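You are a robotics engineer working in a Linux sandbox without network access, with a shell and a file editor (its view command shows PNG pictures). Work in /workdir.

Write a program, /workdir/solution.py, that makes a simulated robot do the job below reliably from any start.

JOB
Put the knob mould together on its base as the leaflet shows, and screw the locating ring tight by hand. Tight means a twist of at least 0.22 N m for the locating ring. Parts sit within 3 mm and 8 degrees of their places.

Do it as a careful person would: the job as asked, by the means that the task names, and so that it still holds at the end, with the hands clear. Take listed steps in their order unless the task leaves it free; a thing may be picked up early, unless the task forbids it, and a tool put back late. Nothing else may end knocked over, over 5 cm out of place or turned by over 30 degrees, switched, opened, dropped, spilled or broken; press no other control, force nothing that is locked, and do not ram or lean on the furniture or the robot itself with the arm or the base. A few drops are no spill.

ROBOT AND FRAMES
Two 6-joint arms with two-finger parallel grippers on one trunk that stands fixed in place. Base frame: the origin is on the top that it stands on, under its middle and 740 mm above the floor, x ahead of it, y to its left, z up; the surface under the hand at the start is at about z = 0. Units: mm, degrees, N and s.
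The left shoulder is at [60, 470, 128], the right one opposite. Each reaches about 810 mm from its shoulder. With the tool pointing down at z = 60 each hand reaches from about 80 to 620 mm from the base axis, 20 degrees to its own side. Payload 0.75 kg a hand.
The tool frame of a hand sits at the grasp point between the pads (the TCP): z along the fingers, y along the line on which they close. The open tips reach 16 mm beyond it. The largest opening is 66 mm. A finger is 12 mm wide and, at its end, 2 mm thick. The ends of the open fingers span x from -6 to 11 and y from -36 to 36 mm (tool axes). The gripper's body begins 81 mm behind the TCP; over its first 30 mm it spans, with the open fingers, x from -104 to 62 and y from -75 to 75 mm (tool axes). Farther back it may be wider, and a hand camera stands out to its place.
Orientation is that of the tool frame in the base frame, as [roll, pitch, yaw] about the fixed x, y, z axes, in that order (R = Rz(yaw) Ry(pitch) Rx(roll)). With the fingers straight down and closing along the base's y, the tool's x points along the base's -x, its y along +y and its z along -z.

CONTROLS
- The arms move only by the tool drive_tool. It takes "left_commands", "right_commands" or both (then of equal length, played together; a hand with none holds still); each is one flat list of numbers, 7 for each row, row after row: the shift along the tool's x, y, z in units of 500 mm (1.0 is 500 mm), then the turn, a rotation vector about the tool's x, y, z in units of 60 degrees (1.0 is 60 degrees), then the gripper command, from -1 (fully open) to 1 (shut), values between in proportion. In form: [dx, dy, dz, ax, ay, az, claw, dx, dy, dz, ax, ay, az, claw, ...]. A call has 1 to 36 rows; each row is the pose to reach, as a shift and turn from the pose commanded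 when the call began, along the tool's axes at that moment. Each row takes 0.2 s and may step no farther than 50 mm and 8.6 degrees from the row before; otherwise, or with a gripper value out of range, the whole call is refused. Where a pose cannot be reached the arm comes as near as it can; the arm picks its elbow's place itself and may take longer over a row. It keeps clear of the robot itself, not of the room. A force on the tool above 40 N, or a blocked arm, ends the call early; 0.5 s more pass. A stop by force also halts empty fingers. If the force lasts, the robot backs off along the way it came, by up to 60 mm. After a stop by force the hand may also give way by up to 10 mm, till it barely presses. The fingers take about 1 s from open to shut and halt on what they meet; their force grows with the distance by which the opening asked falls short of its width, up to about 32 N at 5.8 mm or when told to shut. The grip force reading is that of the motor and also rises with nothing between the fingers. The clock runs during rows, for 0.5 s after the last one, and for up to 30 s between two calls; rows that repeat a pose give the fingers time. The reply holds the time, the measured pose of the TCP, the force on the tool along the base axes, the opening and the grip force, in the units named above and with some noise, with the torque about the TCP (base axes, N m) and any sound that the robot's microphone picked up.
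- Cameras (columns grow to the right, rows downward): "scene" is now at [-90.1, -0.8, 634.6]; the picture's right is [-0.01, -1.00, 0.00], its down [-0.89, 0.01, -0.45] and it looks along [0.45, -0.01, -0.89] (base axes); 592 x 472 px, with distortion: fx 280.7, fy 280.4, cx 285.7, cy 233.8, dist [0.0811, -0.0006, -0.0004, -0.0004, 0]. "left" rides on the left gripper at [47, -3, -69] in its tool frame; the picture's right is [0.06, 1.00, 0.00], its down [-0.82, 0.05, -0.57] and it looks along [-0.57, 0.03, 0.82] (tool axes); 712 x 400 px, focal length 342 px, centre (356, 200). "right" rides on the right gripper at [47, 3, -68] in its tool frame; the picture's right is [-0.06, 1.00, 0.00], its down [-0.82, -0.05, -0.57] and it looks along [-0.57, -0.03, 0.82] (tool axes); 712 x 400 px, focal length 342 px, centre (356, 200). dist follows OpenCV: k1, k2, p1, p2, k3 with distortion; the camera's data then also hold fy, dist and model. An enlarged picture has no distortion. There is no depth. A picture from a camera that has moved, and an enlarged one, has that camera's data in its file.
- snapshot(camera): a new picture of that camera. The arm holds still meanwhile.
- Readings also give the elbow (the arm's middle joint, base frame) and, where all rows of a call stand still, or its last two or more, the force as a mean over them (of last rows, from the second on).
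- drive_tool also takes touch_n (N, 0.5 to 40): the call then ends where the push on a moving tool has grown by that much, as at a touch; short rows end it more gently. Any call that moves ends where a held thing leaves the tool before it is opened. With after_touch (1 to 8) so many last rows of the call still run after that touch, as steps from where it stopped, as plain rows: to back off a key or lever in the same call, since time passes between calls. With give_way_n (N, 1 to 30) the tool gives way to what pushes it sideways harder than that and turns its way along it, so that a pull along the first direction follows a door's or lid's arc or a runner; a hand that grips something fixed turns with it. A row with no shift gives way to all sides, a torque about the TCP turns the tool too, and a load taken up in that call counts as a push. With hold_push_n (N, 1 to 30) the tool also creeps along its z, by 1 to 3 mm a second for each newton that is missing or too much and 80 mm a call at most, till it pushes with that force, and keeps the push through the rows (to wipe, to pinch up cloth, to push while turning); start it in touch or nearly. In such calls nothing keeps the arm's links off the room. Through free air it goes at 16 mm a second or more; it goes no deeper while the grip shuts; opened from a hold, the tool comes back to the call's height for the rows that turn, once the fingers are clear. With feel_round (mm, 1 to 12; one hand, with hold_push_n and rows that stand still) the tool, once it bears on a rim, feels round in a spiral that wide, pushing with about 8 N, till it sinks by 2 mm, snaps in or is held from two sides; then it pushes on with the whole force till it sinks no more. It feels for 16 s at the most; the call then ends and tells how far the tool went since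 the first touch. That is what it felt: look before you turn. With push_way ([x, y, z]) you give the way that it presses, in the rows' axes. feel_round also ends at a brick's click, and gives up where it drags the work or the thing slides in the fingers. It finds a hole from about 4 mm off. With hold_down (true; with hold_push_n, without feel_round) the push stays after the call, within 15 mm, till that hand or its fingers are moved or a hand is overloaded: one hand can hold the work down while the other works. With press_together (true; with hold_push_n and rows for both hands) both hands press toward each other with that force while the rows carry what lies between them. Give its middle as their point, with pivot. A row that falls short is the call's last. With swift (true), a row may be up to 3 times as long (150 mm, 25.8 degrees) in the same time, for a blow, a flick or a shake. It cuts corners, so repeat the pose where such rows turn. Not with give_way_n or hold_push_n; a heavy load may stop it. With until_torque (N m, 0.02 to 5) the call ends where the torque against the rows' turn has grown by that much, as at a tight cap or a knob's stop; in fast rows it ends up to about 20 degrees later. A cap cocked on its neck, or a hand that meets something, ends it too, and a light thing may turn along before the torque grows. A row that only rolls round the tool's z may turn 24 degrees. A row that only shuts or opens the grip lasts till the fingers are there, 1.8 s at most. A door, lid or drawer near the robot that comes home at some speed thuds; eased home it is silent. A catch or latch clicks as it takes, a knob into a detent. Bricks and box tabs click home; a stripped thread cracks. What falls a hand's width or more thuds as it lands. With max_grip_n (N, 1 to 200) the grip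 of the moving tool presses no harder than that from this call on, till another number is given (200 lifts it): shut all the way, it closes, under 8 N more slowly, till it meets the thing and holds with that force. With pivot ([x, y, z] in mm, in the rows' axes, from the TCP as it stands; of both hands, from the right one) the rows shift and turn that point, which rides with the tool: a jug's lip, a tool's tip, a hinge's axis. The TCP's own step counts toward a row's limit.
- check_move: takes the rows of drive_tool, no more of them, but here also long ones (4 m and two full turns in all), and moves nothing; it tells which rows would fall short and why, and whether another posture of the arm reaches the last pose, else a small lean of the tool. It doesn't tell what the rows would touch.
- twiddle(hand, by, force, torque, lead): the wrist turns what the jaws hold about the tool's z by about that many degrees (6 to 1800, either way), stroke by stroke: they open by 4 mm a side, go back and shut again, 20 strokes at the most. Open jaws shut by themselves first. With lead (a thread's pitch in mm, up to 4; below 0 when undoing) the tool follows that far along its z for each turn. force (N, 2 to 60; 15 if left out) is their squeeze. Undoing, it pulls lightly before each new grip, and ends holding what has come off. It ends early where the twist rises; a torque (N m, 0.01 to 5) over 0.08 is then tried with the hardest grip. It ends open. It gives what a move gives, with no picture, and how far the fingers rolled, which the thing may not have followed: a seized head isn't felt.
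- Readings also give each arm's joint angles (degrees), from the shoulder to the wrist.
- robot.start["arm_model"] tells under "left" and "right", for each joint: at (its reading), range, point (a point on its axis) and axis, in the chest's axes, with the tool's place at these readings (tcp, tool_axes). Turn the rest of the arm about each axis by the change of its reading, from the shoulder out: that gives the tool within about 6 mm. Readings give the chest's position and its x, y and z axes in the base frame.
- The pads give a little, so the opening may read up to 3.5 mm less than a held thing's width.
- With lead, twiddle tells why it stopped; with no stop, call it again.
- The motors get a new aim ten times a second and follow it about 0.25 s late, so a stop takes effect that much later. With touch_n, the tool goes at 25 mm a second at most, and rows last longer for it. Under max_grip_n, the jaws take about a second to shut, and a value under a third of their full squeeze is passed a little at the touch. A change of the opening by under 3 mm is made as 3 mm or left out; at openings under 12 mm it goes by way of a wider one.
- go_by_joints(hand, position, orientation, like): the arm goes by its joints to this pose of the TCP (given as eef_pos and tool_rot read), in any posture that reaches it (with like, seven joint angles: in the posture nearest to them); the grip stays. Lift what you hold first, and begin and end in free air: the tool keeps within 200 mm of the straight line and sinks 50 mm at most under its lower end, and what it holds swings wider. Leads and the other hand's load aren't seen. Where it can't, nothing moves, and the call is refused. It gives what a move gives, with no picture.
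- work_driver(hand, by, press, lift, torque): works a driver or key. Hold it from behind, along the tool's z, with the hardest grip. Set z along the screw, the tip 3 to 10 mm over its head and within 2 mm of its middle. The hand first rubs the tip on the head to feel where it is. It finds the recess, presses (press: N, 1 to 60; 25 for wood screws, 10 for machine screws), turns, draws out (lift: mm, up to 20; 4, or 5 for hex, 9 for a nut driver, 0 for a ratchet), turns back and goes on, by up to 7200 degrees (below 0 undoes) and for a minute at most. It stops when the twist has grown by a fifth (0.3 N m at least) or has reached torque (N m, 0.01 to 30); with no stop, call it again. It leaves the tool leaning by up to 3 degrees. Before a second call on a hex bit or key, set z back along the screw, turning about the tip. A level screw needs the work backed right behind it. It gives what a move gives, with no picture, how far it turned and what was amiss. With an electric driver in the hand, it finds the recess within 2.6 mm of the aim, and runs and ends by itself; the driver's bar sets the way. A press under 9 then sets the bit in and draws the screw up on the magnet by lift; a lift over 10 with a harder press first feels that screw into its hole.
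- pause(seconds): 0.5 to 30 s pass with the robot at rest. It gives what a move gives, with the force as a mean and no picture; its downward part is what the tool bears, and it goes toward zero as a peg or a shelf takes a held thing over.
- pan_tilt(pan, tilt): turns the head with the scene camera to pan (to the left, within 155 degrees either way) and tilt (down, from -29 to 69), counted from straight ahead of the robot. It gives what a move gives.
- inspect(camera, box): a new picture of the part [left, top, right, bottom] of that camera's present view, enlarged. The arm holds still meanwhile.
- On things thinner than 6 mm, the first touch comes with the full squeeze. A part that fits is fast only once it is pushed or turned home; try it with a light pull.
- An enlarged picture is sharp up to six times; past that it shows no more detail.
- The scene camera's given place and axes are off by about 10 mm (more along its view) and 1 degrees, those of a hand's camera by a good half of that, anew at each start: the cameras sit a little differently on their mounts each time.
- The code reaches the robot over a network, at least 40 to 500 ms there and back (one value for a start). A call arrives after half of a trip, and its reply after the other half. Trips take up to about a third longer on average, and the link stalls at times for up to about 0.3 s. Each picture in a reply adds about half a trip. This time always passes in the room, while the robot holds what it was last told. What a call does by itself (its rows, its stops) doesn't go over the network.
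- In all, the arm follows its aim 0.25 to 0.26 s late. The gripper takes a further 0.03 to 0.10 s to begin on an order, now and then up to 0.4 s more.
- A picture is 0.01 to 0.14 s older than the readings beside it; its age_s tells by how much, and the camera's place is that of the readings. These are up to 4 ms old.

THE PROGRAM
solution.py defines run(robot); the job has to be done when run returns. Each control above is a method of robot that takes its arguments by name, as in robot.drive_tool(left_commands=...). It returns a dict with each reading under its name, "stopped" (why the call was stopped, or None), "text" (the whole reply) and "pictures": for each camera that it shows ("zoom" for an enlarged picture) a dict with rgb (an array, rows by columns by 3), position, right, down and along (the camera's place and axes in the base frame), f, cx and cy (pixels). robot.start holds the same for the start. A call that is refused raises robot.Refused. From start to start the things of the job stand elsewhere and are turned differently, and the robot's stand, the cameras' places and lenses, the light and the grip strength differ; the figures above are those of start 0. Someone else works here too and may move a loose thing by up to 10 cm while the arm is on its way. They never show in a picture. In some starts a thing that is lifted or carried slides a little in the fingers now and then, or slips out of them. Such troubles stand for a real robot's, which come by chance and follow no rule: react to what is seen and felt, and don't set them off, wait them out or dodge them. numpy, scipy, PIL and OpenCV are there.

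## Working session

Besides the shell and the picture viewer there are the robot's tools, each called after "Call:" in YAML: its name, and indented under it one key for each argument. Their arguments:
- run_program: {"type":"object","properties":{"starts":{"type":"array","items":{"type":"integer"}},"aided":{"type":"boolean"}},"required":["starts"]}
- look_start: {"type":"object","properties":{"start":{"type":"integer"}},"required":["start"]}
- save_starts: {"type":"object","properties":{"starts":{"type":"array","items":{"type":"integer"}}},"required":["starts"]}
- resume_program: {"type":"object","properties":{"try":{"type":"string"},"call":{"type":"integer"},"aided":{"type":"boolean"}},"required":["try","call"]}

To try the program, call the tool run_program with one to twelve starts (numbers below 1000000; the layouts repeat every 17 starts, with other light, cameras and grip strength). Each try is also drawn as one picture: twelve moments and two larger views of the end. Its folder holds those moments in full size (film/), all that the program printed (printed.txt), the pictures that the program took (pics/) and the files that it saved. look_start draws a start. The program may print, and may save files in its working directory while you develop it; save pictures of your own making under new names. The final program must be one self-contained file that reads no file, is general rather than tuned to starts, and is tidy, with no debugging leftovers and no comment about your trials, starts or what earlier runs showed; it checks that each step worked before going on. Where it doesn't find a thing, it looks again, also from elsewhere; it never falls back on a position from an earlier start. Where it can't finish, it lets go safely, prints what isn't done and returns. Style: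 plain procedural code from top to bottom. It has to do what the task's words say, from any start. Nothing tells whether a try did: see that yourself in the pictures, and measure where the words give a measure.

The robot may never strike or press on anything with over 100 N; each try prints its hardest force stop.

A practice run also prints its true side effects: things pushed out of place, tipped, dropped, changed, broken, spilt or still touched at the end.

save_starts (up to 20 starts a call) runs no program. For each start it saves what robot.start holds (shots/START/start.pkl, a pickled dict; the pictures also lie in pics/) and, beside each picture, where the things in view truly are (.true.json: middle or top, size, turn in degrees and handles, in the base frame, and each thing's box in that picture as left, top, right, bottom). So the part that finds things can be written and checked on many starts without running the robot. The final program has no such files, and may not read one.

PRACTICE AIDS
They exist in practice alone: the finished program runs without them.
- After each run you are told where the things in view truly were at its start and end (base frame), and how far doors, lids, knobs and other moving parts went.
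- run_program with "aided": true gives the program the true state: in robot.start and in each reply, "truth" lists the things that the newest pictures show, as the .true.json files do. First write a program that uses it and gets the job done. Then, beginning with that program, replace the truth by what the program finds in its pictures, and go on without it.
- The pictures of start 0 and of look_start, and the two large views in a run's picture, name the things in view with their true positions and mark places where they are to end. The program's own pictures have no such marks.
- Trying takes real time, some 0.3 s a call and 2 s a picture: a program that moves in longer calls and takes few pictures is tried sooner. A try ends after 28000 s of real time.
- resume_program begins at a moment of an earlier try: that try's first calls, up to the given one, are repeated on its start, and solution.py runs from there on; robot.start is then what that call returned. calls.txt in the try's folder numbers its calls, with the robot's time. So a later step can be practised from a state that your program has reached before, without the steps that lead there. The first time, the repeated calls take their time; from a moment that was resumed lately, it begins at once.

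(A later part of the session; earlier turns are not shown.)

```bash
cd /workdir; diff -ru /tmp/src_037 src
```

```text
diff -ru /tmp/src_037/d_models.py src/d_models.py
--- /tmp/src_037/d_models.py	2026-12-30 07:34:21.571270692 +0000
+++ src/d_models.py	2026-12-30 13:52:10.576002266 +0000
@@ -57,21 +57,27 @@
     return dict(model, radius=max(piece[0] for piece in pieces), length=pieces[-1][2])
 
 
+def plate(length, thickness, rims, cores=()):
+    return dict(shape(boxes=[(-27, 27, -length / 2, length / 2, 0, thickness)], rims=rims, cores=cores), radius=27)
+
+
+def pillar_holes(top):
+    return [rim for y in (64, -64) for rim in ((0, y, top, 6.15), (0, y, 0, 7.15))]
+
+
 # colour: as colours() gives it; top: width, length and height of what shows from above;
 # hold: the width to grip, and the height of the fingertips.
 PARTS = {
     'ejector plate': {
-        'model': shape(boxes=[(-27, 27, -47, 47, 0, 14)], rims=holes((27, -27), 14, 3.1, 1) + [(0, 0, 14, 5.15)]),
+        'model': plate(94, 14, holes((27, -27), 14, 3.1, 1) + [(0, 0, 14, 5.15), (0, 0, 0, 6.15)]),
         'count': 1, 'colour': (-0.45, -0.27, -0.45), 'spread': (0.16, 0.16, 0.55),
         'top': (54, 94, 14), 'hold': (54, 3)},
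     'core plate': {
-        'model': shape(boxes=[(-27, 27, -80, 80, 0, 18)],
-                       rims=holes((27, -27), 18, 12.15, 1) + [(0, 64, 18, 6.15), (0, -64, 18, 6.15)]),
+        'model': plate(160, 18, holes((27, -27), 18, 12.15, 1) + pillar_holes(18)),
         'count': 1, 'colour': (-0.44, -0.25, 0.8), 'spread': (0.16, 0.11, 0.6),
         'top': (54, 160, 18), 'hold': (54, 3)},
     'cavity plate': {
-        'model': shape(boxes=[(-27, 27, -80, 80, 0, 20)], cores=[post(0, 0, 15.5, 20, 26.9)],
-                       rims=[(0, 64, 20, 6.15), (0, -64, 20, 6.15), (0, 0, 27, 14.2), (0, 0, 27, 12.2)]),
+        'model': plate(160, 20, pillar_holes(20) + [(0, 0, 27, 14.2), (0, 0, 27, 12.2)], [post(0, 0, 15.5, 20, 26.9)]),
         'count': 1, 'colour': (-0.13, -0.6, 0.0), 'spread': (0.22, 0.25, 0.9),
         'top': (54, 160, 20), 'hold': (54, 4)},
     'spring': {
@@ -106,5 +112,12 @@
 # down (from under 45 degrees they drop upright), and where along the axis they are taken.
 FALLEN = {'ejector pin': ((0, 62, 75, 90), (90,), 42), 'guide pillar': ((0, 62, 75, 90), (90,), 44),
           'spring': ((0, 90), (15, 90), 9.4), 'core insert': ((0, 90, 114, 180), (35, 114), 5),
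-          'sprue bush': ((0, 76, 90, 180), (95,), 29), 'locating ring': ((0, 90, 180), (25, 100), 9.5)}
+          'sprue bush': ((0, 76, 90, 180), (95,), 29), 'locating ring': ((0, 90, 180), (25, 100), 9.5),
+          'ejector plate': ((0, 18, 90, 180), (0, 90), 7), 'core plate': ((0, 18, 90, 180), (0, 90), 9),
+          'cavity plate': ((0, 18, 90, 180), (0, 90), 10)}
 LEANING = (18, 62, 75)  # a plate or a rod stays at these slants only against something
+
+
+def tipped(kind, yaw, slant):
+    """The axes of a part that slants toward yaw. A plate leans sideways, but is turned over end over end."""
+    return turn(2, yaw) @ turn(1, slant) @ turn(2, math.pi / 2 * (kind not in ROUND and slant > 45 * DEG))
diff -ru /tmp/src_037/h_lost.py src/h_lost.py
--- /tmp/src_037/h_lost.py	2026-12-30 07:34:21.571167162 +0000
+++ src/h_lost.py	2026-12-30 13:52:10.576987817 +0000
@@ -9,16 +9,14 @@
 def resting(kind, point, yaw, slant):
     """The pose of a part whose axis slants so far, with its middle over a point of what it rests on."""
     model = PARTS[kind]['model']
-    place = turn(2, yaw) @ turn(1, slant) @ shift(z=-model['edges'][:, 2].max() / 2)
+    place = tipped(kind, yaw, slant) @ shift(z=-model['edges'][:, 2].max() / 2)
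     return shift(*point) @ shift(z=-lowest(model, place)) @ place
 
 
 def ways_to_rest(kind):
     """Slants and yaws, in degrees."""
-    if kind not in ROUND:
-        return [(slant, yaw) for slant, span in ((0, 180), (LEANING[0], 360)) for yaw in range(0, span, 5)]
-    spans = {0: 1, 180: 1, 90: 180 if kind in REVERSIBLE else 360}
-    step = 10 if kind in RODS else 20
+    spans = {0: 1, 180: 1, 90: 180 if kind in REVERSIBLE else 360} if kind in ROUND else {0: 180, 180: 180}
+    step = 10 if kind in RODS else 20 if kind in ROUND else 5
     return [(slant, yaw) for slant in FALLEN[kind][0] for yaw in range(0, spans.get(slant, 360), step)]
 
 
diff -ru /tmp/src_037/i_grip.py src/i_grip.py
--- /tmp/src_037/i_grip.py	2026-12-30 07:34:21.571331312 +0000
+++ src/i_grip.py	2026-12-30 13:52:10.578086307 +0000
@@ -12,7 +12,8 @@
 def fallen_grip(kind, place, pitch, roll):
     """The same for a part that has fallen over, with the fingertips just over what it rests on; for a pin, on it."""
     model = PARTS[kind]['model']
-    tool = place @ shift(z=FALLEN[kind][2]) @ tool_axes(0, pitch) @ turn(2, roll) @ shift(-3.5, 0, -8)
+    across = tool_axes(-math.pi / 2 * (kind not in ROUND), pitch) @ turn(2, roll)
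+    tool = place @ shift(z=FALLEN[kind][2]) @ across @ shift(-3.5, 0, -8)
     tips = carry(tool, [(x, y * (model['radius'] + 4), 16) for x in (-0.4, 9.4) for y in (-1, 1)])[:, 2].min()
     way = UP - tool[:3, 1] * tool[2, 1]
     rise = max(0, lowest(model, place) + 1.5 * (model['radius'] > 4) - tips)
@@ -68,16 +69,16 @@
     if upright(start):
         return [(((pitch - 18) / 25) ** 2, start, [grip_pose(kind, pitch * DEG, spin) for spin in spins(kind)])
                 for pitch in (20, 10, 0, 30, 40, 50, -10, -20, -30)]
-    flipped = start @ shift(z=PARTS[kind]['model']['length']) @ turn(0, math.pi)
-    choices = []
-    for place in [start, flipped][:1 + (kind in REVERSIBLE)]:
-        first, last = slant_of(place), slant_of(end)
-        for yaw in np.arange(0, 360, 30) * DEG if first > 170 * DEG else [heading(place[:, 2])]:
-            level = shift(*place[:3, 3]) @ turn(2, yaw) @ turn(1, first)
-            for pitch, roll in itertools.product((first + last) / 2 + np.arange(-15, 22, 6) * DEG, (0, math.pi)):
-                if max(abs(pitch - first), abs(pitch - last)) < 70 * DEG:
-                    cost = (pitch - first) ** 2 + (pitch - last) ** 2
-                    choices.append((cost, level, [fallen_grip(kind, level, pitch, roll)]))
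+    model, choices = PARTS[kind]['model'], []
+    for place in [start] + ([start @ shift(z=model['length']) @ turn(0, math.pi)] if kind in REVERSIBLE else []):
+        first, last, yaws = slant_of(place), slant_of(end), [heading(place[:, 2])]
+        if first > 170 * DEG:
+            yaws = np.arange(0, 360, 30) * DEG if kind in ROUND else [heading(place[:, 1]), heading(-place[:, 1])]
+        for yaw, lean, roll in itertools.product(yaws, range(-15, 22, 6), (0, math.pi)):
+            level, pitch = shift(*place[:3, 3]) @ tipped(kind, yaw, first), (first + last) / 2 + lean * DEG
+            grip = fallen_grip(kind, level, pitch, roll)
+            if max(abs(pitch - first), abs(pitch - last)) < 70 * DEG and clearance(placed(grip, HAND), model['solids']) > 3:
+                choices.append(((pitch - first) ** 2 + (pitch - last) ** 2, level, [grip]))
     return choices
 
 
@@ -161,16 +162,25 @@
             for plan in carry_plans(world, thing, thing['pose'], ends)]
 
 
+LAST_RESORT = 30  # the cost of a grip that barely holds
+
+
 def drag_choices(kind, start):
-    """Grips that serve to drag a part: a plate near one end; a lying part with the hand leaning round it."""
+    """Grips that serve to drag a part, with the hand leaning aside if need be. A plate is taken near one end."""
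     if kind not in ROUND:
         length = PARTS[kind]['top'][1]
-        return [(abs(pitch - 10) / 60 + abs(along) + abs(lean) / 20, start,
+        return [(abs(pitch - 10) / 60 + abs(along) + abs(lean) / 20
+                 + LAST_RESORT * (abs(along) > 0.4 or abs(lean) > 10 or abs(pitch) > 45), start,
                  [shift(0, along * length, abs(lean) / 3) @ turn(1, lean * DEG) @ grip_pose(kind, pitch * DEG, spin)])
-                for along in (0.25, -0.25, 0.37, -0.37) for lean in (0, 7, -7)
-                for pitch in range(-35, 50, 15) for spin in spins(kind)]
+                for along in (0.25, -0.25, 0.37, -0.37, 0.43, -0.43) for lean in (0, 7, -7, 11, -11)
+                for pitch in range(-50, 56, 15) for spin in spins(kind)]
+    if upright(start):
+        return grip_choices(kind, start, start) + [
+            (LAST_RESORT + abs(pitch) / 30, start,
+             [turn(2, spin) @ turn(0, lean * DEG) @ grip_pose(kind, pitch * DEG, 0) for spin in spins(kind)])
+            for pitch in range(-40, 41, 20) for lean in (8, -8)]
     slant = slant_of(start)
-    if not 45 * DEG < slant < 170 * DEG:
+    if slant > 170 * DEG:
         return grip_choices(kind, start, start)
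     level = shift(*start[:3, 3]) @ turn(2, heading(start[:, 2])) @ turn(1, slant)
     return [(abs(pitch) / 30 + abs(lean) / 10, level,
@@ -195,12 +205,24 @@
             yield way[-1]
 
 
+def free_between(world, plan):
+    """Whether the arm has room all along a drag."""
+    arm, thing = plan['arm'], plan['thing']
+    around = surroundings(world, arm, [thing])
+    return all(room(arm, arm_solids(arm, inverse(arm, place @ plan['grip']), thing['girth']), around) > 0
+               for place in np.linspace(plan['start'], plan['end'], 7)[1:-1])
+
+
 def drag_plan(world, thing, seat):
-    choices = drag_choices(thing['kind'], thing['pose'])
-    for move in itertools.islice(drag_moves(world, thing, seat), 8 if thing['kind'] in ROUND else 2):
-        plans = [plan for choice in choices
-                 for plan in carry_plans(world, thing, thing['pose'], [move @ choice[1]], [choice])]
-        plan = best_plan(world, plans, len(plans)) or best_plan(world, plans, len(plans), 1)
-        if plan:
-            return plan
+    start = thing['pose']
+    choices = [choice for choice in drag_choices(thing['kind'], start)
+               if carry_plans(world, thing, start, [choice[1]], [choice])]
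+    for move in itertools.islice(drag_moves(world, thing, seat), 8 if thing['kind'] in ROUND else 4):
+        plans = [plan for choice in choices for plan in carry_plans(world, thing, start, [move @ choice[1]], [choice])
+                 if free_between(world, plan)]
+        for last_resort, margin in itertools.product((False, True), (12, 1)):
+            some = [plan for plan in plans if (plan['cost'] >= LAST_RESORT) == last_resort]
+            plan = best_plan(world, some, len(some), margin)
+            if plan:
+                return plan
     return None
diff -ru /tmp/src_037/j_work.py src/j_work.py
--- /tmp/src_037/j_work.py	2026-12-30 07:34:21.571347772 +0000
+++ src/j_work.py	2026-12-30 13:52:10.578484948 +0000
@@ -145,8 +145,10 @@
         bear_down(world, arm, end, (3, 6))
     let_go(world, arm)
     thing['pose'] = shift(*(thing['pose'] - end)[:2, 3]) @ end
-    if thing['fallen']:  # it may tip or roll
+    if thing['fallen'] and thing['kind'] in ROUND:  # it may tip or roll
         thing['state'] = 'lost'
+    else:
+        thing['fallen'] = not upright(end)
 
 
 def put_back(world, arm):
@@ -188,13 +190,14 @@
     working = [solid for q in stops for solid in moving_solids(arm, q)]
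     screens = moving_solids(arm, stops[0]) + thing_solids(world) + world['tall']
     options = []
-    for swing, pitch, distance in itertools.product(range(-80, 81, 20), (10, 25, 40), (190, 240, 300)):
+    for swing, pitch, distance in itertools.product(range(-80, 81, 20), (10, 25, 40), (190, 240, 300, 380)):
         q = viewpoint(watcher, target, radial(watcher, target) + swing * DEG, pitch * DEG, distance + y / 2, 110)
         if joint_room(q) > 0:
             eyes = [(forward(a, at) @ a['mount'])[:3, 3] - target for a, at in ((watcher, q), (arm, stops[0]))]
             across = norm(np.cross(*eyes)) / norm(eyes[0]) / norm(eyes[1])
-            options.append((4 * hidden(screens, target + eyes[0], points).mean() - 2 * across + distance / 200
-                            + (swing / 100) ** 2 + ((pitch - 28) / 30) ** 2 + tried.count(swing), swing, q))
+            unseen = hidden(screens, target + eyes[0], points).mean()
+            awkward = distance / 200 + 2 * (distance > 300) + (swing / 100) ** 2 + ((pitch - 28) / 30) ** 2
+            options.append((4 * unseen - 2 * across + awkward + tried.count(swing), swing, q))
     for _, swing, q in sorted(options, key=lambda option: option[0]):
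         if clearance(arm_solids(watcher, q, 66), working) > 25 and go_look(world, watcher, q):
             tried.append(swing)
```

```bash
cd /workdir; cat src/h_lost.py; cat dev/t55.py
```

```text
# ---------------------------------------------------------------- finding what has been moved or has fallen

def lowest(model, place):
    return carry(place, model['edges'][:, :3])[:, 2].min()


def resting(kind, point, yaw, slant):
    """The pose of a part whose axis slants so far, with its middle over a point of what it rests on."""
    model = PARTS[kind]['model']
    place = tipped(kind, yaw, slant) @ shift(z=-model['edges'][:, 2].max() / 2)
    return shift(*point) @ shift(z=-lowest(model, place)) @ place


def ways_to_rest(kind):
    """Slants and yaws, in degrees."""
    spans = {0: 1, 180: 1, 90: 180 if kind in REVERSIBLE else 360} if kind in ROUND else {0: 180, 180: 180}
    step = 10 if kind in RODS else 20 if kind in ROUND else 5
    return [(slant, yaw) for slant in FALLEN[kind][0] for yaw in range(0, spans.get(slant, 360), step)]


def floor_heights(world, points):
    """The height of the known things at these places on the table."""
    floor = np.zeros(GRID, np.float32)
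    for _, corners in sorted(thing_solids(world), key=lambda solid: solid[1, :, 2].max()):
        cells = np.int32((corners[:, 1::-1] - CORNER[::-1]) / CELL + 0.5)
        cv2.fillConvexPoly(floor, cv2.convexHull(cells), float(corners[:, 2].max()))
    return floor[tuple(np.clip((points - CORNER) / CELL + 0.5, 0, np.array(GRID) - 1).astype(int).T)]


def strange_edges(world, view, kind, point):
    """The edge field of a view, less the edges of known things and of other colours; and where it is in sight."""
    scale = view['f'] / max(carry(invert(view['camera']), point)[2], 150)
    field, solids = edge_field(view, 1.4 * scale), thing_solids(world)
    field /= np.maximum(np.linalg.norm(field, axis=2, keepdims=True), 0.5 / max(1.0, scale))
    if kind in RODS:  # bare steel gleams in a thin strip
        gleam = cv2.morphologyEx(colours(view)[..., 2], cv2.MORPH_TOPHAT, np.ones((int(9 * scale) + 2,) * 2))
        like = np.float32(gleam > 0.25)
    else:
        like = likeness(view, PARTS[kind])
    field *= np.minimum(1, 4 * cv2.GaussianBlur(like, (0, 0), 3 * scale))[..., None]
    for thing in world['things']:
        points, _ = visible(view, view['camera'], thing['model'], thing['pose'], solids)
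        for pixel in project(view, carry(invert(view['camera']) @ thing['pose'], points)):
            cv2.circle(field, np.int32(pixel + 0.5), round(2.5 * scale + 2), (0, 0), -1)
    shown = cv2.erode(table_in_sight(view), np.ones((int(20 * scale) + 1,) * 2))
    return np.dstack([field, np.ones(shown.shape, np.float32)]) * shown[..., None]


def outline_met(view, field, model, place, offsets):
    """For each offset of a model: how much of its outline lies on edges, and how much is in sight."""
    eye, relative = view['camera'][:3, 3], invert(view['camera']) @ place
    edges = outline(model, carry(invert(place), eye))
    edges = edges[~hidden(placed(place, model['solids']), eye, carry(place, edges[:, :3]))]
    edges = edges[::len(edges) // 40 + 1]
    near = carry(relative, edges[:, :3])
    dx, dy = (project(view, near + edges[:, 3:6] @ relative[:3, :3].T) - project(view, near)).T
    length = np.hypot(dx, dy) + 1e-6
    weights = np.c_[(dy * dy - dx * dx) / length, -2 * dx * dy / length, length] / length.sum()
    pixels = project(view, near + (offsets @ view['camera'][:3, :3])[:, None])
    met = (cv2.remap(field, np.float32(pixels), None, cv2.INTER_LINEAR) * np.float32(weights)).sum(1)
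    return met[:, 0] + met[:, 1], met[:, 2]


def likely_rests(world, views, kind, point, reach, step):
    """Slide the outline of a part, in each way that it can rest, over the views round a point.
    Returns the merit, the slant and the best pose of each way, the likeliest first."""
    steps = np.arange(-reach, reach + 1, step)
    offsets = np.reshape(np.meshgrid(steps, steps), (2, -1)).T
    offsets = np.c_[offsets, floor_heights(world, offsets + point[:2])]
    fields, found = [strange_edges(world, view, kind, point) for view in views], []
    for slant, yaw in ways_to_rest(kind):
        place = resting(kind, point * (1, 1, 0), yaw * DEG, slant * DEG)
        met, shown = np.reshape([outline_met(view, field, PARTS[kind]['model'], place, offsets)
                                 for view, field in zip(views, fields)], (len(views), 2, len(steps), -1)).swapaxes(0, 1)
        merit = cv2.blur(sum(cv2.dilate(one, np.ones((3, 3))) for one in met) / np.maximum(shown.sum(0), 1.5), (3, 3))
        found.append((float(merit.max()), slant, shift(*offsets[merit.argmax()]) @ place))
    return sorted(found, key=lambda one: -one[0])


def fit_rest(views, thing):
    """Fit a part to views whose cameras may be a little off against each other."""
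    place = thing['pose']
    turns = (4, 4, 3) if thing['kind'] not in ROUND else (0.5, 0.5, 0.5) if abs(place[2, 2]) > 0.99 else (0.5, 4, 7)
    frame, spread = shift(*middle(thing)) @ turn(2, heading(place[:, 2])), np.r_[2.5, 2.5, 1.5, np.array(turns) * DEG]

    def layout(x):
        sways = np.r_[0, 0, 0, 2 * x[6:]].reshape(-1, 3)
        return ([shift(*sway) @ view['camera'] for sway, view in zip(sways, views)],
                [frame @ from_vector(x[:6] * spread) @ invert(frame) @ place])
    x = np.r_[fit_alone(views[0], thing, frame, spread)['x'], np.zeros(3 * len(views) - 3)]
    x = search(views, [thing['model']], layout, x, range(6, len(x)), 1000)
    fit = refine(views, [thing['model']], layout, x, (6, 4, 2.5, 1.5))
    fit['thing'] = new_thing(thing['kind'], layout(fit['x'])[1][0])
    fit['cameras'] = layout(fit['x'])[0]  #dev
    return fit


def out_in_the_open(world, point):
    """Whether a loose part can be at that point: ahead of the robot, and not well inside it or a leaflet."""
    feet = [foot for arm in world['arms'].values() for foot in arm['foot']]
    return point[0] > -20 and clearance([post(*point[:2], 1, point[2], point[2] + 1)], world['tall'] + feet) > -10


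def fallen_part(world, views, kind, point):
    """The part that two close views show near a point, whichever way up it is, or None."""
    least, body, solids = 0.35 if kind in RODS else 0.2, PARTS[kind]['model']['solids'], thing_solids(world)
    rests = [rest for rest in likely_rests(world, views, kind, point, 40, 2) if rest[0] > least]
    places = [place for slant in {rest[1] for rest in rests}
              for place in [rest[2] for rest in rests if rest[1] == slant][:7]
              if slant not in LEANING or clearance(placed(place, body), solids) < 5]
    places += [rack['pose'] @ hole for rack in of_kind(world, 'rack') * (kind in RODS) for hole in RACK_HOLES
               if norm((rack['pose'] @ hole)[:2, 3] - point[:2]) < 40]
    views = [dict(view, blockers=view['blockers'] + solids) for view in views]
    known = [middle(other) for other in world['things'] if other['kind'] in ROUND]
    fits = [fit for fit in (fit_rest(views, new_thing(kind, place)) for place in places)
            if all(norm(middle(fit['thing']) - other) > 8 for other in known)
            and out_in_the_open(world, middle(fit['thing']))]
    fit = max(fits, key=lambda fit: fit['support'][0] - 0.004 * fit['x'] @ fit['x'], default=None)
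    if fit: show(views, fit['cameras'], [fit['thing']['model']], [fit['thing']['pose']], kind, fit); print('  FALLEN', kind, round(rests[0][0], 2) if rests else 0, fit['support'].round(2), middle(fit['thing']).round(), round(slant_of(fit['thing']['pose']) / DEG), round(heading(fit['thing']['pose'][:, 2]) / DEG))  #dev
    if not fit or not borne_out(fit, fit['thing']) or fit['support'][0] < (0.5 if kind in REVERSIBLE else 0.56):
        return None
    thing = fit['thing']
    thing['pose'][2, 3] += max(0, -2 - lowest(thing['model'], thing['pose']))
    return thing


def identify(world, kind, point):
    """Look for a part near a point from two sides. Returns whether it was found."""
    size = max(PARTS[kind]['top'])
    point = np.r_[point[:2], floor_heights(world, point[None, :2]) + 10]
    views = list(itertools.islice(look_at(world, point, size + 80, 210 + size / 2, (0, 60, -60, 30, -30)), 2))
    dump(views, {'pose': shift(*point), 'kind': kind, 'things': world['things']})  #dev
    thing = len(views) == 2 and fallen_part(world, views, kind, point)
    world['things'] += [thing] if thing else []
    return bool(thing)


def likely_places(world, views, kind):
    """Where wide views show something like a part, the likeliest first."""
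    sights, found, places = [from_above(view, view['rgb'][..., 0], 0)[1] for view in views], [], []
    for i, j in itertools.product(range(45, 330, 90), range(70, 650, 90)):
        covers = [sight[i - 45:i + 45, j - 45:j + 45].mean() for sight in sights]
        near = [views[k] for k in np.argsort(covers)[-3:] if covers[k] > 0.1]
        if near:
            found += likely_rests(world, near, kind, np.r_[np.array([i, j]) * CELL + CORNER, 0], 90, 3)
    for merit, _, place in sorted(found, key=lambda one: -one[0]):
        point = middle(new_thing(kind, place))
        if merit > 0.12 and out_in_the_open(world, point) and all(norm((point - other)[:2]) > 40 for other in places):
            places.append(point)
    return places


def forget(world, things):
    world['things'] = [other for other in world['things'] if not any(other is thing for thing in things)]


def find_again(world, thing):
    """Look where a part was last, and then round that place. Rods go along with their rack."""
    kind = thing['kind']
    forget(world, [thing])
    if kind in RODS and not all(examine(world, rack, 2.0) for rack in of_kind(world, 'rack')):
        find_missing(world, kind)
    elif not identify(world, kind, middle(thing)):
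        views = list(itertools.islice(look_at(world, middle(thing) * (1, 1, 0), None, 380, (0, 60, -60, 30, -30)), 3))
        dump(views, {'pose': thing['pose'], 'kind': kind, 'things': world['things']})  #dev
        if not any(identify(world, kind, point) for point in likely_places(world, views, kind)[:3]):
            find_missing(world, kind)


def find_missing(world, kind):
    """Look over the whole table again."""
    views = []
    for arm in world['arms'].values():
        park_both(world)
        views += scan(world, arm)
    dump(views, {'pose': np.eye(4), 'kind': kind, 'things': world['things']})  #dev
    if kind in RODS:
        standing = [rod for rods in RODS for rod in of_kind(world, rods, 'loose') if not rod['fallen']]
        forget(world, of_kind(world, 'rack') + standing)
        find_parts(world, views, 'rack')
        for rack in of_kind(world, 'rack'):
            find_rods(world, rack)
    for point in likely_places(world, views, kind)[:5]:
        if missing(world, kind):
            identify(world, kind, point)
    if not of_kind(world, kind, 'loose'):
        raise Trouble(f'no {kind} is to be seen')


def fitted(world):
    return [thing for thing in world['things'] if thing['state'] == 'fitted']


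def find_mould(world):
    """See where the base stands now, with all that is fitted on it."""
    base, parts = world['base']['pose'], fitted(world)
    models = [part['model'] for part in parts]
    for view in itertools.islice(look_at(world, carry(base, (0, 0, 20)), None, 340), 4):
        shown, bare, _ = table_map([view], 14.0)
        pattern = [((-45, 45, -100, 100), 1.0), ((-57, 57, -112, 112), -0.7)]
        found = matches((shown > 0) & (bare == 0), pattern, heading(base[:, 0]) + np.arange(-40, 41, 4) * DEG, 4, 40)
        fits = []
        for guess in [base] + [place for _, place in found if norm((place - base)[:2, 3]) < 130]:
            fit, places = {'camera': view['camera']}, [guess @ invert(base) @ part['pose'] for part in parts]
            for reach, angle in ((9, 3 * DEG), (4, 2 * DEG)):
                fit = fit_camera(dict(view, camera=fit['camera']), models, places, reach, angle)
            fits.append((share(fit), view['camera'] @ invert(fit['camera']) @ guess))
        support, seen = max(fits, key=lambda fit: fit[0])
        print('  MOULD', (to_vector(invert(base) @ seen) / np.repeat([1, DEG], 3)).round(1), [round(fit[0], 2) for fit in fits])  #dev
        if support > 0.52:
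            if abs(carry(seen, (0, 100, 0)) - carry(base, (0, 100, 0))).max() + norm((seen - base)[:2, 3]) > 6:
                for part in parts:
                    part['pose'] = shift(*seen[:2, 3]) @ turn(2, heading(seen[:, 0])) @ invert(base) @ part['pose']
            return
import sys,pickle,glob,time,re,io
sys.path.insert(0,'/workdir/dev')
import build
exec(build.text(True))
_fr=fit_rest;F=[]
def fit_rest(v,t):
    f=_fr(v,t);F.append(f);return f
files=[f for r in('040','036') for f in sorted(glob.glob(f'runs/{r}_start*/views*.pkl'))]
n=0
for f in files:
    views,t=pickle.load(open(f,'rb'))
    if 'plate' not in t['kind'] or len(views)!=2 or views[0]['f']<345 and t['pose'][2,3]<9: continue
    if '119' in f and int(re.findall(r'views(\d+)',f)[0])>6: continue
    n+=1
    if n%2!=int(sys.argv[1]): continue
    for x in t['things']:
        if x['kind'] in PARTS: x['model']=PARTS[x['kind']]['model']
    a=views[0]['arm']
    w={'things':t['things'],'tall':[],'arms':{'a':a}};F.clear();t0=time.time()
    th=fallen_part(w,views,t['kind'],t['pose'][:3,3])
    best={}
    for x in F:
        s=slant_of(x['thing']['pose'])/DEG;k='up' if s<45 else 'end' if s<135 else 'down'
        best[k]=max(best.get(k,(0,)),(round(float(x['support'][0]),2),int(x['borne'].sum())))
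    print(f[5:].replace('_start',':').replace('/views',' ').replace('.pkl',''),t['kind'][:4],th and round(slant_of(th['pose'])/DEG),[best.get(k) for k in('up','down','end')],round(time.time()-t0),flush=True)
```

```bash
cd /workdir; cat src/i_grip.py
```

```text
# ---------------------------------------------------------------- choosing a grip

def grip_pose(kind, pitch, spin):
    """The tool in a part's frame: the part's axis runs between the pads, the fingertips stay at their height."""
    cross = 2.5 + 4 * math.sin(pitch)
    height = PARTS[kind]['hold'][1] + max((10 - cross) * math.sin(pitch), (-4 - cross) * math.sin(pitch))
    return turn(2, spin) @ shift(z=height) @ tool_axes(0, pitch) @ shift(-cross, 0, -16)


def fallen_grip(kind, place, pitch, roll):
    """The same for a part that has fallen over, with the fingertips just over what it rests on; for a pin, on it."""
    model = PARTS[kind]['model']
    across = tool_axes(-math.pi / 2 * (kind not in ROUND), pitch) @ turn(2, roll)
    tool = place @ shift(z=FALLEN[kind][2]) @ across @ shift(-3.5, 0, -8)
    tips = carry(tool, [(x, y * (model['radius'] + 4), 16) for x in (-0.4, 9.4) for y in (-1, 1)])[:, 2].min()
    way = UP - tool[:3, 1] * tool[2, 1]
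    rise = max(0, lowest(model, place) + 1.5 * (model['radius'] > 4) - tips)
    return invert(place) @ shift(*way / way[2] * rise) @ tool


def spins(kind):
    return np.arange(0, 360, 15) * DEG if kind in ROUND else np.array([90, -90]) * DEG


def turnings(kind, place):
    """The poses in which an upright part looks just the same."""
    return [place @ turn(2, spin - spins(kind)[0]) for spin in spins(kind)]


def drawn_back(tool, gap):
    way = UP - tool[:3, 2]
    return shift(*way / norm(way) * gap) @ tool


def strain(q):
    """How awkward a posture is."""
    if joint_room(q) < 2 * DEG:
        return math.inf
    _, _, elbow, forearm, _, wrist = q / DEG
    stretched, cramped = max(0, 55 - elbow) / 20, max(0, 1 - joint_room(q) / 0.2)
    return (forearm / 60) ** 2 + (wrist / 200) ** 2 + stretched ** 2 + cramped ** 2


def leeway(arm, tool, width, around):
    """The room round a hand that comes to this pose or leaves it. The fingers need less of it."""
    gaps = []
    for stop in (tool, drawn_back(tool, 20), drawn_back(tool, 45), shift(z=45) @ tool):
        q = inverse(arm, stop)
        solids = arm_solids(arm, q, width)
        gaps += [room(arm, solids[2:4] + solids[2:], around), clearance(solids[:2], around) + 8, joint_room(q) * 1000]
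    return min(gaps)


def easiest(world, arm, thing, tools):
    """The cost and the number of the best of these tool poses on a part."""
    around, best = surroundings(world, arm, [thing]), (math.inf, 0)
    for cost, k in sorted((strain(inverse(arm, tool)), k) for k, tool in enumerate(tools)):
        if cost < best[0]:
            gap = leeway(arm, tools[k], thing['opening'], around)
            best = min(best, (cost + np.interp(gap, (2, 9, 22), (6, 0.5, 0)) if gap > 2 else math.inf, k))
    return best


def grip_choices(kind, start, end):
    """Sets of grips that serve alike, each with its cost and the part's pose that it refers to. To right a part,
    the hand leans one way to take it and the other way to put it down."""
    if upright(start):
        return [(((pitch - 18) / 25) ** 2, start, [grip_pose(kind, pitch * DEG, spin) for spin in spins(kind)])
                for pitch in (20, 10, 0, 30, 40, 50, -10, -20, -30)]
    model, choices = PARTS[kind]['model'], []
    for place in [start] + ([start @ shift(z=model['length']) @ turn(0, math.pi)] if kind in REVERSIBLE else []):
        first, last, yaws = slant_of(place), slant_of(end), [heading(place[:, 2])]
        if first > 170 * DEG:
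            yaws = np.arange(0, 360, 30) * DEG if kind in ROUND else [heading(place[:, 1]), heading(-place[:, 1])]
        for yaw, lean, roll in itertools.product(yaws, range(-15, 22, 6), (0, math.pi)):
            level, pitch = shift(*place[:3, 3]) @ tipped(kind, yaw, first), (first + last) / 2 + lean * DEG
            grip = fallen_grip(kind, level, pitch, roll)
            if max(abs(pitch - first), abs(pitch - last)) < 70 * DEG and clearance(placed(grip, HAND), model['solids']) > 3:
                choices.append(((pitch - first) ** 2 + (pitch - last) ** 2, level, [grip]))
    return choices


def carry_plans(world, thing, start, ends, choices=None):
    """Ways to take a part from a pose to any one of some others."""
    plans, choices = [], choices or grip_choices(thing['kind'], start, ends[0])
    for arm, (cost, place, grips) in itertools.product(world['arms'].values(), choices):
        first, k = easiest(world, arm, thing, [place @ grip for grip in grips])
        last, j = easiest(world, arm, thing, [end @ grips[k] for end in ends]) if first < math.inf else (0, 0)
        if first + last < math.inf:
            pointing = (place @ grips[k])[:3, 2]
            again = sum(name == arm['name'] and norm(way - pointing) < 0.15 for name, way in thing['tried'])
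            plans.append({'cost': cost + first + 1.5 * last + again, 'arm': arm, 'thing': thing, 'start': place,
                          'grip': grips[k], 'end': ends[j]})
    return plans


def within_reach(world, arm, tool, margin):
    """Whether the robot lets the arm come to a pose, even if that turns out to be so much nearer to its foot."""
    inward = radial(arm, tool[:3, 3]) + math.pi
    tool = shift(margin * math.cos(inward), margin * math.sin(inward)) @ tool
    stops = [inverse(arm, stop) for stop in (drawn_back(tool, 45), tool)]
    return allowed(world, arm, [raised(arm, stops[0], 200)] + stops)


def best_plan(world, plans, tries=12, margin=12):
    """The cheapest plan for which the robot lets the arm go to both ends, or None."""
    for plan in sorted(plans, key=lambda plan: plan['cost'])[:tries]:
        if all(within_reach(world, plan['arm'], plan[stop] @ plan['grip'], margin) for stop in ('start', 'end')):
            return plan
    return None


def seat_plans(world, thing, start, seat):
    """A fallen part that can be stood up on the table is stood up first."""
    if not upright(start) and FALLEN[thing['kind']][1][0] < 45:
        return []
    return carry_plans(world, thing, start, turnings(thing['kind'], seat))


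def least_cost(plans):
    return min((plan['cost'] for plan in plans), default=math.inf)


def free_spots(world, thing, count):
    """Bare places on the table, some way apart, near the part and the base."""
    base, here, around = world['base']['pose'], middle(thing), obstacles(world, thing)
    spots = []
    for spot in sorted((shift(x, y) for x in range(110, 440, 20) for y in range(-400, 401, 20)),
                       key=lambda spot: norm(spot[:3, 3] - here) + 1.5 * norm(spot[:3, 3] - base[:3, 3])):
        if len(spots) < count and all(norm(spot - other) > 70 for other in spots) \
                and clearance([post(*spot[:2, 3], extent(thing) / 2 + 30, 0, 30)], around) > 0:
            spots.append(spot)
    return spots


def relay_stops(world, thing, seat):
    """Sets of poses on the table in which a part could be put down, each with the cost of the way on from there."""
    kind = thing['kind']
    for spot in free_spots(world, thing, 5 if thing['fallen'] else 12):
        if not thing['fallen']:
            yield least_cost(seat_plans(world, thing, spot, seat)), turnings(kind, spot)
            continue
        standing, lying = ([resting(kind, spot[:3, 3], yaw * DEG, slant * DEG) for yaw in range(0, 360, 20)]
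                           for slant in (FALLEN[kind][1][0], FALLEN[kind][1][-1]))
        if upright(standing[0]):
            onward = least_cost(seat_plans(world, thing, spot, seat))
            yield onward, standing
            for place in lying:
                yield onward + 0.5 + least_cost(carry_plans(world, thing, place, standing)), [place]
        else:
            for place in lying:
                yield least_cost(seat_plans(world, thing, place, seat)), [place]


def relay_plans(world, thing, seat):
    """Ways to put a part down where it can be taken better; their cost includes the way on from there."""
    stops = sorted(relay_stops(world, thing, seat), key=lambda stop: stop[0])[:24]
    return [dict(plan, cost=plan['cost'] + onward + 0.5)
            for onward, ends in stops if onward < (16 if thing['fallen'] else 8)
            for plan in carry_plans(world, thing, thing['pose'], ends)]


LAST_RESORT = 30  # the cost of a grip that barely holds


def drag_choices(kind, start):
    """Grips that serve to drag a part, with the hand leaning aside if need be. A plate is taken near one end."""
    if kind not in ROUND:
        length = PARTS[kind]['top'][1]
        return [(abs(pitch - 10) / 60 + abs(along) + abs(lean) / 20
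                 + LAST_RESORT * (abs(along) > 0.4 or abs(lean) > 10 or abs(pitch) > 45), start,
                 [shift(0, along * length, abs(lean) / 3) @ turn(1, lean * DEG) @ grip_pose(kind, pitch * DEG, spin)])
                for along in (0.25, -0.25, 0.37, -0.37, 0.43, -0.43) for lean in (0, 7, -7, 11, -11)
                for pitch in range(-50, 56, 15) for spin in spins(kind)]
    if upright(start):
        return grip_choices(kind, start, start) + [
            (LAST_RESORT + abs(pitch) / 30, start,
             [turn(2, spin) @ turn(0, lean * DEG) @ grip_pose(kind, pitch * DEG, 0) for spin in spins(kind)])
            for pitch in range(-40, 41, 20) for lean in (8, -8)]
    slant = slant_of(start)
    if slant > 170 * DEG:
        return grip_choices(kind, start, start)
    level = shift(*start[:3, 3]) @ turn(2, heading(start[:, 2])) @ turn(1, slant)
    return [(abs(pitch) / 30 + abs(lean) / 10, level,
             [turn(2, lean * DEG) @ fallen_grip(kind, level @ turn(2, lean * DEG), slant + pitch * DEG, roll)])
            for pitch in range(-45, 46, 15) for lean in (0, 14, -14, 22, -22, 30, -30) for roll in (0, math.pi)]


def drag_moves(world, thing, seat):
    """Shifts over the table that bring a part to where there is room for the hand, the best first."""
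    kind, start, around = thing['kind'], thing['pose'], obstacles(world, thing)
    ways = []
    for distance, angle in itertools.product((30,) * (kind in ROUND) + (50, 80, 110, 150), np.arange(0, 360, 30) * DEG):
        way = [shift(gone * math.cos(angle), gone * math.sin(angle)) for gone in range(0, distance + 1, 10)]
        gaps = [clearance(placed(move @ start, thing['model']['solids']), around) for move in way]
        end = (way[-1] @ start)[:3, 3]
        reach = min(norm(end - arm['shoulder']) for arm in world['arms'].values())
        if min(gaps[1:]) > min(gaps[0] - 1, 8) and end[0] > 60:
            ways.append((distance + (kind in ROUND) * (2 * max(0, reach - 550) - 5 * min(gaps[-1], 45)), way))
    for _, way in sorted(ways, key=lambda one: one[0]):
        onward = [] if kind in ROUND else seat_plans(world, thing, way[-3] @ start, seat)
        if kind in ROUND or best_plan(world, [plan for plan in onward if plan['cost'] < 3], 2):
            yield way[-1]


def free_between(world, plan):
    """Whether the arm has room all along a drag."""
    arm, thing = plan['arm'], plan['thing']
    around = surroundings(world, arm, [thing])
    return all(room(arm, arm_solids(arm, inverse(arm, place @ plan['grip']), thing['girth']), around) > 0
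               for place in np.linspace(plan['start'], plan['end'], 7)[1:-1])


def drag_plan(world, thing, seat):
    start = thing['pose']
    choices = [choice for choice in drag_choices(thing['kind'], start)
               if carry_plans(world, thing, start, [choice[1]], [choice])]
    for move in itertools.islice(drag_moves(world, thing, seat), 8 if thing['kind'] in ROUND else 4):
        plans = [plan for choice in choices for plan in carry_plans(world, thing, start, [move @ choice[1]], [choice])
                 if free_between(world, plan)]
        for last_resort, margin in itertools.product((False, True), (12, 1)):
            some = [plan for plan in plans if (plan['cost'] >= LAST_RESORT) == last_resort]
            plan = best_plan(world, some, len(some), margin)
            if plan:
                return plan
    return None
```

```bash
cd /workdir; sed -n 1,330p src/j_work.py
```

```text
# ---------------------------------------------------------------- picking up and putting down

FINGERTIP = np.array([2.5, 0, 12])

# How far a part may have shifted and turned between the pads: as a rule, and after a slide.
IN_HAND = np.array([(1.5, 0.5, 1.5, DEG, 2.5 * DEG, DEG), (5, 0.5, 5, DEG, 10 * DEG, DEG)])


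def close_look(world, arm, thing, doubts):
    for doubt in doubts:
        if locate(world, snap(world, arm, middle(thing), extent(thing) + 6 * doubt), thing, doubt):
            return
    thing['state'] = 'lost'
    raise Trouble(f"the {thing['kind']} is not where it was")


def feel_down(world, arm, depth):
    """Lower the hand by so much, or until its fingertips touch."""
    start = true_tool(arm)
    for gone in range(3, depth + 1, 3):
        slide(world, arm, shift(z=-gone) @ start, learn=False)
        print('  feel', gone, (true_tool(arm) - start)[:3, 3].round(1), round(arm['force']))  #dev
        if true_tool(arm)[2, 3] > start[2, 3] - gone + 2.5:
            return


def reach_for(world, arm, thing, grip):
    """Bring the open fingers round a part."""
    park(world, other_arm(world, arm))
    set_jaws(world, arm, thing['opening'])
    travel(world, arm, inverse(arm, drawn_back(thing['pose'] @ grip, 45)))
    close_look(world, arm, thing, (4, 9))
    for gap in (32, 8):
        slide(world, arm, shift(z=6 * thing['fallen']) @ drawn_back(thing['pose'] @ grip, gap))
    close_look(world, arm, thing, (1.5, 3))
    if settle(world, arm, shift(z=6 * thing['fallen']) @ thing['pose'] @ grip, FINGERTIP, 0.8) > 3:
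        raise Trouble(f"the fingers do not get round the {thing['kind']}")
    if thing['fallen']:
        feel_down(world, arm, 6 + 6 * (thing['kind'] in RODS))


def take_hold(world, plan):
    arm, thing = plan['arm'], plan['thing']
    print('PLAN', thing['kind'], arm['name'], round(plan['cost'], 1), plan['start'][:3, 3].round(), plan['end'][:3, 3].round(), (inverse(arm, plan['start'] @ plan['grip']) / DEG).round(), (inverse(arm, plan['end'] @ plan['grip']) / DEG).round())  #dev
    thing['pose'] = plan['start']
    thing['tried'].append((arm['name'], (plan['start'] @ plan['grip'])[:3, 2]))
    reach_for(world, arm, thing, plan['grip'])
    arm['grip'] = invert(true_tool(arm)) @ thing['pose']
    arm['grip'][1, 3] = 0
    set_jaws(world, arm, 0)
    arm['held'], arm['own lead'], thing['state'] = thing, arm['lead'].copy(), 'held'
    check_grip(arm)


def lift(world, arm, height):
    slide(world, arm, shift(z=height) @ true_tool(arm), 4.0)


def tool_for(arm, place):
    return invert(arm['sway']) @ place @ invert(arm['grip'])


def height_over(arm, end):
    return held_pose(arm)[2, 3] - end[2, 3]


def lower(world, arm, end):
    """Lower the held part until something bears it. Returns its height over the end pose."""
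    aim = height_over(arm, end)
    while -2.5 < height_over(arm, end) < aim + 5:
        aim -= 4
        slide(world, arm, tool_for(arm, shift(z=aim) @ end), 8.0, learn=False)
    print('  lower', round(aim), (to_vector(invert(end) @ held_pose(arm)) / np.repeat([1, DEG], 3)).round(1), round(arm['force']))  #dev
    return height_over(arm, end)


def bear_down(world, arm, end, pushes):
    """Push a part straight down with one force after another, each for as long as the part gives to it."""
    for push in pushes:
        height = math.inf
        while -1.5 - push / 10 < height_over(arm, end) < height - 0.8:
            height = height_over(arm, end)
            q = inverse(arm, tool_for(arm, shift(z=height) @ end))
            steer(world, arm, [pressing(arm, q, arm['grip'][:3, 3], -push * UP)], learn=False)
            print('  lower', round(push), (to_vector(invert(end) @ held_pose(arm)) / np.repeat([1, DEG], 3)).round(1), round(arm['force']))  #dev
        if arm['force'] > 34:
            break
    return height_over(arm, end)


def let_go(world, arm):
    thing = arm['held']
    relax(world, arm)
    release(arm, 'loose')
    set_jaws(world, arm, thing['opening'])
    slide(world, arm, drawn_back(true_tool(arm), 45), 8.0)


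def overlap(arm):
    """How far the held part reaches up past the fingertips."""
    corners = np.array(placed(held_pose(arm), arm['held']['model']['solids']))[:, 1, :, 2]
    return corners.max() - carry(arm['sway'] @ true_tool(arm), (4.5, 0, 16))[2]


def see_grip(world, arm):
    """See with the hand's own camera whether the part has slid between the pads, and take note of it."""
    thing, tool, view = arm['held'], true_tool(arm), snap(world, arm)
    view['blockers'] += thing_solids(world)
    guesses = [(0, IN_HAND[0])] + [(sunk, IN_HAND[1]) for sunk in np.arange(0, max(overlap(arm), 1), 9)]
    fits = [fit_alone(view, dict(thing, pose=shift(z=-sunk) @ tool @ arm['grip']), tool @ shift(*FINGERTIP), spread)
            for sunk, spread in guesses]
    fit = max(fits, key=lambda fit: fit['support'][0] + 0.1 * (fit is fits[0]))
    show([view], [view['camera']], [thing['model']], [fit['pose']], thing['kind'], fit)  #dev
    print('  grip', [round(float(f['support'][0]), 2) for f in fits], (to_vector(invert(tool @ arm['grip']) @ fit['pose']) / np.repeat([1, DEG], 3)).round(1))  #dev
    if borne_out(fit, thing):
        arm['grip'] = invert(tool) @ fit['pose']


def pick_up(world, plan):
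    """Take a part and lift it clear. One that has nearly slid out of the fingers goes straight back."""
    arm, thing = plan['arm'], plan['thing']
    take_hold(world, plan)
    thing['home'], before = thing['pose'], overlap(arm)
    lift(world, arm, 45)
    see_grip(world, arm)
    sunk = before - overlap(arm)
    if sunk > max(0.7 * before, 6):
        lower(world, arm, thing['home'])
        let_go(world, arm)
        raise Trouble(f"the {thing['kind']} has slid in the fingers")
    if sunk > 4:
        lift(world, arm, sunk)


def set_down(world, arm, end):
    """Put the held part on the table or into the rack."""
    thing = arm['held']
    rim = 20 * (thing['kind'] in RODS and upright(end))
    travel(world, arm, inverse(arm, tool_for(arm, shift(z=rim + 30) @ end)))
    see_grip(world, arm)
    settle(world, arm, tool_for(arm, shift(z=rim + 6) @ end), arm['grip'][:3, 3], 0.5 if rim else 2.0)
    if lower(world, arm, end) > 4:
        bear_down(world, arm, end, (3, 6))
    let_go(world, arm)
    thing['pose'] = shift(*(thing['pose'] - end)[:2, 3]) @ end
    if thing['fallen'] and thing['kind'] in ROUND:  # it may tip or roll
        thing['state'] = 'lost'
    else:
        thing['fallen'] = not upright(end)


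def put_back(world, arm):
    """Put the held part where it was taken from, or else on a bare place."""
    thing = arm['held']
    kind, home = thing['kind'], thing['home']
    spots = [home] * upright(home) + free_spots(world, thing, 4) * (kind not in RODS)
    for ends in [[home]] + [turnings(kind, spot) for spot in spots]:
        cost, k = easiest(world, arm, thing, [tool_for(arm, end) for end in ends])
        if cost < 8 and within_reach(world, arm, tool_for(arm, ends[k]), 2):
            set_down(world, arm, ends[k])
            return
    raise Trouble(f'there is no place to put the {kind} down')


def move_aside(world, plan):
    pick_up(world, plan)
    set_down(world, plan['arm'], plan['end'])


def drag(world, plan):
    arm = plan['arm']
    take_hold(world, plan)
    slide(world, arm, shift(*(plan['end'] - plan['start'])[:2, 3], 2) @ true_tool(arm), 4.0)
    let_go(world, arm)
    plan['thing'].update(pose=plan['end'], state='lost' if plan['thing']['fallen'] else 'loose')


# ---------------------------------------------------------------- seating a part

def watch(world, arm, seat, height, tried):
    """Bring the other hand's camera to where it sees the held part over its seat, by choice from a new side."""
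    watcher, thing = other_arm(world, arm), arm['held']
    x, y = np.array(PARTS[thing['kind']]['top'][:2]) / 2 + 1
    target = carry(seat, (0, 0, height))
    points = carry(seat, [(x * math.cos(a), y * math.sin(a), height + z)
                          for a in np.arange(8) * math.pi / 4 for z in (-2, 5)])
    stops = [inverse(arm, tool_for(arm, seat @ shift(z=z))) for z in (height, 0, height + 30)]
    working = [solid for q in stops for solid in moving_solids(arm, q)]
    screens = moving_solids(arm, stops[0]) + thing_solids(world) + world['tall']
    options = []
    for swing, pitch, distance in itertools.product(range(-80, 81, 20), (10, 25, 40), (190, 240, 300, 380)):
        q = viewpoint(watcher, target, radial(watcher, target) + swing * DEG, pitch * DEG, distance + y / 2, 110)
        if joint_room(q) > 0:
            eyes = [(forward(a, at) @ a['mount'])[:3, 3] - target for a, at in ((watcher, q), (arm, stops[0]))]
            across = norm(np.cross(*eyes)) / norm(eyes[0]) / norm(eyes[1])
            unseen = hidden(screens, target + eyes[0], points).mean()
            awkward = distance / 200 + 2 * (distance > 300) + (swing / 100) ** 2 + ((pitch - 28) / 30) ** 2
            options.append((4 * unseen - 2 * across + awkward + tried.count(swing), swing, q))
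    for _, swing, q in sorted(options, key=lambda option: option[0]):
        if clearance(arm_solids(watcher, q, 66), working) > 25 and go_look(world, watcher, q):
            tried.append(swing)
            return
    raise Trouble(f"the other hand finds no place to watch the {thing['kind']} from")


def measure_held(world, arm):
    """Measure the held part against the fitted ones with both cameras. Returns whether they show it."""
    thing, tool = arm['held'], true_tool(arm)
    thing['pose'] = tool @ arm['grip']
    foot, span = carry(thing['pose'], (0, 0, 3)), max(110, extent(thing) * 0.9)
    views = [snap(world, arm), snap(world, other_arm(world, arm), foot, span)]
    for spread in IN_HAND:
        place = fit_held(views, fitted(world), thing, tool @ shift(*FINGERTIP), spread)
        if place is not None:
            arm['grip'] = invert(arm['sway'] @ tool) @ place
            return True
    return False


def line_up(world, arm, place):
    """Bring the held part to a pose, by what both cameras see. Returns whether it is there."""
    lever = max(PARTS[arm['held']['kind']]['top'][1] / 2 - 15, 0) * (arm['held']['kind'] not in ROUND)
    for attempt in range(7):
        if not measure_held(world, arm):
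            return False
        miss = to_vector(invert(place) @ held_pose(arm))
        print('  miss', (miss / np.repeat([1, DEG], 3)).round(2), 'in hand', arm['grip'][:3, 3].round(1), (arm['grip'][:2, 2] / DEG).round(1))  #dev
        limit = 0.6 + 0.25 * max(0, attempt - 2)
        if max(norm(miss[:2]), abs(miss[2]) / 3.5, norm(miss[3:5]) / DEG / 2.2, abs(miss[5]) * lever * 1.2) < limit:
            return True
        if norm(miss[3:5]) > 6 * DEG:  # righting it would swing the hand toward the other one
            return False
        settle(world, arm, tool_for(arm, place), arm['grip'][:3, 3])
    return False


def duck_in(world, arm, level):
    """Bring a plate between the two blocks one end first. That end bears on its block while the other follows."""
    side = np.sign((invert(level) @ true_tool(other_arm(world, arm)))[1, 3])
    tools = [tool_for(arm, level @ shift(0, side * y, z) @ turn(0, side * tilt * DEG))
             for y, z, tilt in ((2, 7, 6), (2, 1, 6), (-2, 1, 6), (-2, -6, 0), (0, -7, 0))]
    for tool in tools[:2]:
        settle(world, arm, tool, arm['grip'][:3, 3], 0.8)
    for tool in tools[2:]:
        slide(world, arm, tool, 2.0, learn=False)
        print('  duck', (to_vector(invert(level) @ held_pose(arm)) / np.repeat([1, DEG], 3)).round(1), round(arm['force']))  #dev
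    return line_up(world, arm, level @ shift(z=-7))


def caught(arm, step):
    """Whether the held part is so far into its seat that it stays there when it is let go."""
    return norm((held_pose(arm) - step['seat'])[:2, 3]) < 10 and height_over(arm, step['seat']) < step['caught']


def insert(world, arm, end, step):
    """Put the held part into its seat as far as it goes lightly, and let go of it."""
    entry, tried = step['seat'][2, 3] + step['entry'] - end[2, 3], []
    for _ in range(4):
        travel(world, arm, inverse(arm, tool_for(arm, end @ shift(z=entry + 22))))
        watch(world, arm, end, entry + 3, tried)
        settle(world, arm, tool_for(arm, end @ shift(z=entry + 12)), arm['grip'][:3, 3], 2.0)
        if line_up(world, arm, end @ shift(z=entry + 4)) \
                and (step['kind'] != 'ejector plate' or duck_in(world, arm, end @ shift(z=entry))):
            if lower(world, arm, end) > step['rest'] + 2.5:
                bear_down(world, arm, end, (3, 6, 10))
            if caught(arm, step):
                let_go(world, arm)
                return
        lift(world, arm, max(10, entry + 30 - height_over(arm, end)))
        park(world, other_arm(world, arm))
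        see_grip(world, arm)
    raise Trouble(f"the {step['kind']} does not go in")


def height_in_seat(world, thing, step, watcher=None):
    """How high a part sits over its seat, or None if it is not there."""
    seat, kind = step['seat'], thing['kind']
    point, span = carry(seat, (0, 0, PARTS[kind]['top'][2] * 0.7)), max(110, extent(thing))
    views = itertools.chain([snap(world, watcher, point, span)] if watcher else [], look_at(world, point, span))
    spread = np.array([0.7, 0.7, 2, 1.5 * DEG, 1.5 * DEG, DEG * (kind not in ROUND)])
    mould = [solid for other in fitted(world) for solid in placed(other['pose'], other['model']['solids'])]
    guesses = [seat @ shift(z=z) for z in range(0, step['entry'] + 3, 5)]
    for view in itertools.islice(views, 3):
        view = dict(aligned(view, fitted(world), thing), blockers=view['blockers'] + mould)
        fits = [fit_alone(view, dict(thing, pose=guess), guess, spread) for guess in guesses]
        fit = max(fits, key=lambda fit: fit['support'][0])
        show([view], [view['camera']], [thing['model']], [fit['pose']], kind, fit)  #dev
        miss = to_vector(invert(seat) @ fit['pose'])
        print('  SEAT', kind, (miss / np.repeat([1, DEG], 3)).round(2), [round(float(f['support'][0]), 2) for f in fits], fit['borne'].sum())  #dev
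        if borne_out(fit, thing) and norm(miss[:2]) < 2.5 and miss[2] > -4:
            thing['pose'] = fit['pose']
            return miss[2]
    return None


def press_home(world, thing, step):
    """Press a tight part into its seat with the shut fingers, from straight above."""
    kind, seat = thing['kind'], step['seat']
    start = seat @ shift(z=(invert(seat) @ thing['pose'])[2, 3])
    on_top = shift(z=thing['model']['length']) @ tool_axes(0, 0) @ shift(-4.5, 0, -16)
    grips = [turn(2, spin) @ on_top for spin in spins(kind)]
    park_both(world)
    plan = best_plan(world, carry_plans(world, thing, start, [seat], [(0, start, grips)]))
    if not plan:
        raise Trouble(f'the {kind} is stuck out of reach')
    arm = plan['arm']
    print('PRESS', arm['name'], round(plan['cost'], 1), (inverse(arm, start @ plan['grip']) / DEG).round())  #dev
    arm['grip'] = invert(plan['grip'])
    set_jaws(world, arm, 45)
    travel(world, arm, inverse(arm, shift(z=30) @ start @ plan['grip']))
    for height in (15, 6):
        view = snap(world, arm)
        arm['sway'] = aligned(view, fitted(world), thing)['camera'] @ invert(view['camera'])
        settle(world, arm, tool_for(arm, shift(z=height) @ start), FINGERTIP, 0.6)
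    set_jaws(world, arm, 0)
    with contextlib.suppress(Trouble):  # a stop by force only ends the push
        lower(world, arm, seat)
        bear_down(world, arm, seat, (15, 22, 28, 32, 35, 38, 41))
        relax(world, arm)
    lift(world, arm, 30)
    set_jaws(world, arm, 45)


def push_home(world, thing, step):
    """Take a part again that is stuck on the way into its seat, and push it on."""
    seat = min(turnings(thing['kind'], step['seat']), key=lambda place: norm(place - thing['pose']))
    park_both(world)
    plan = best_plan(world, carry_plans(world, thing, thing['pose'], [seat]))
```

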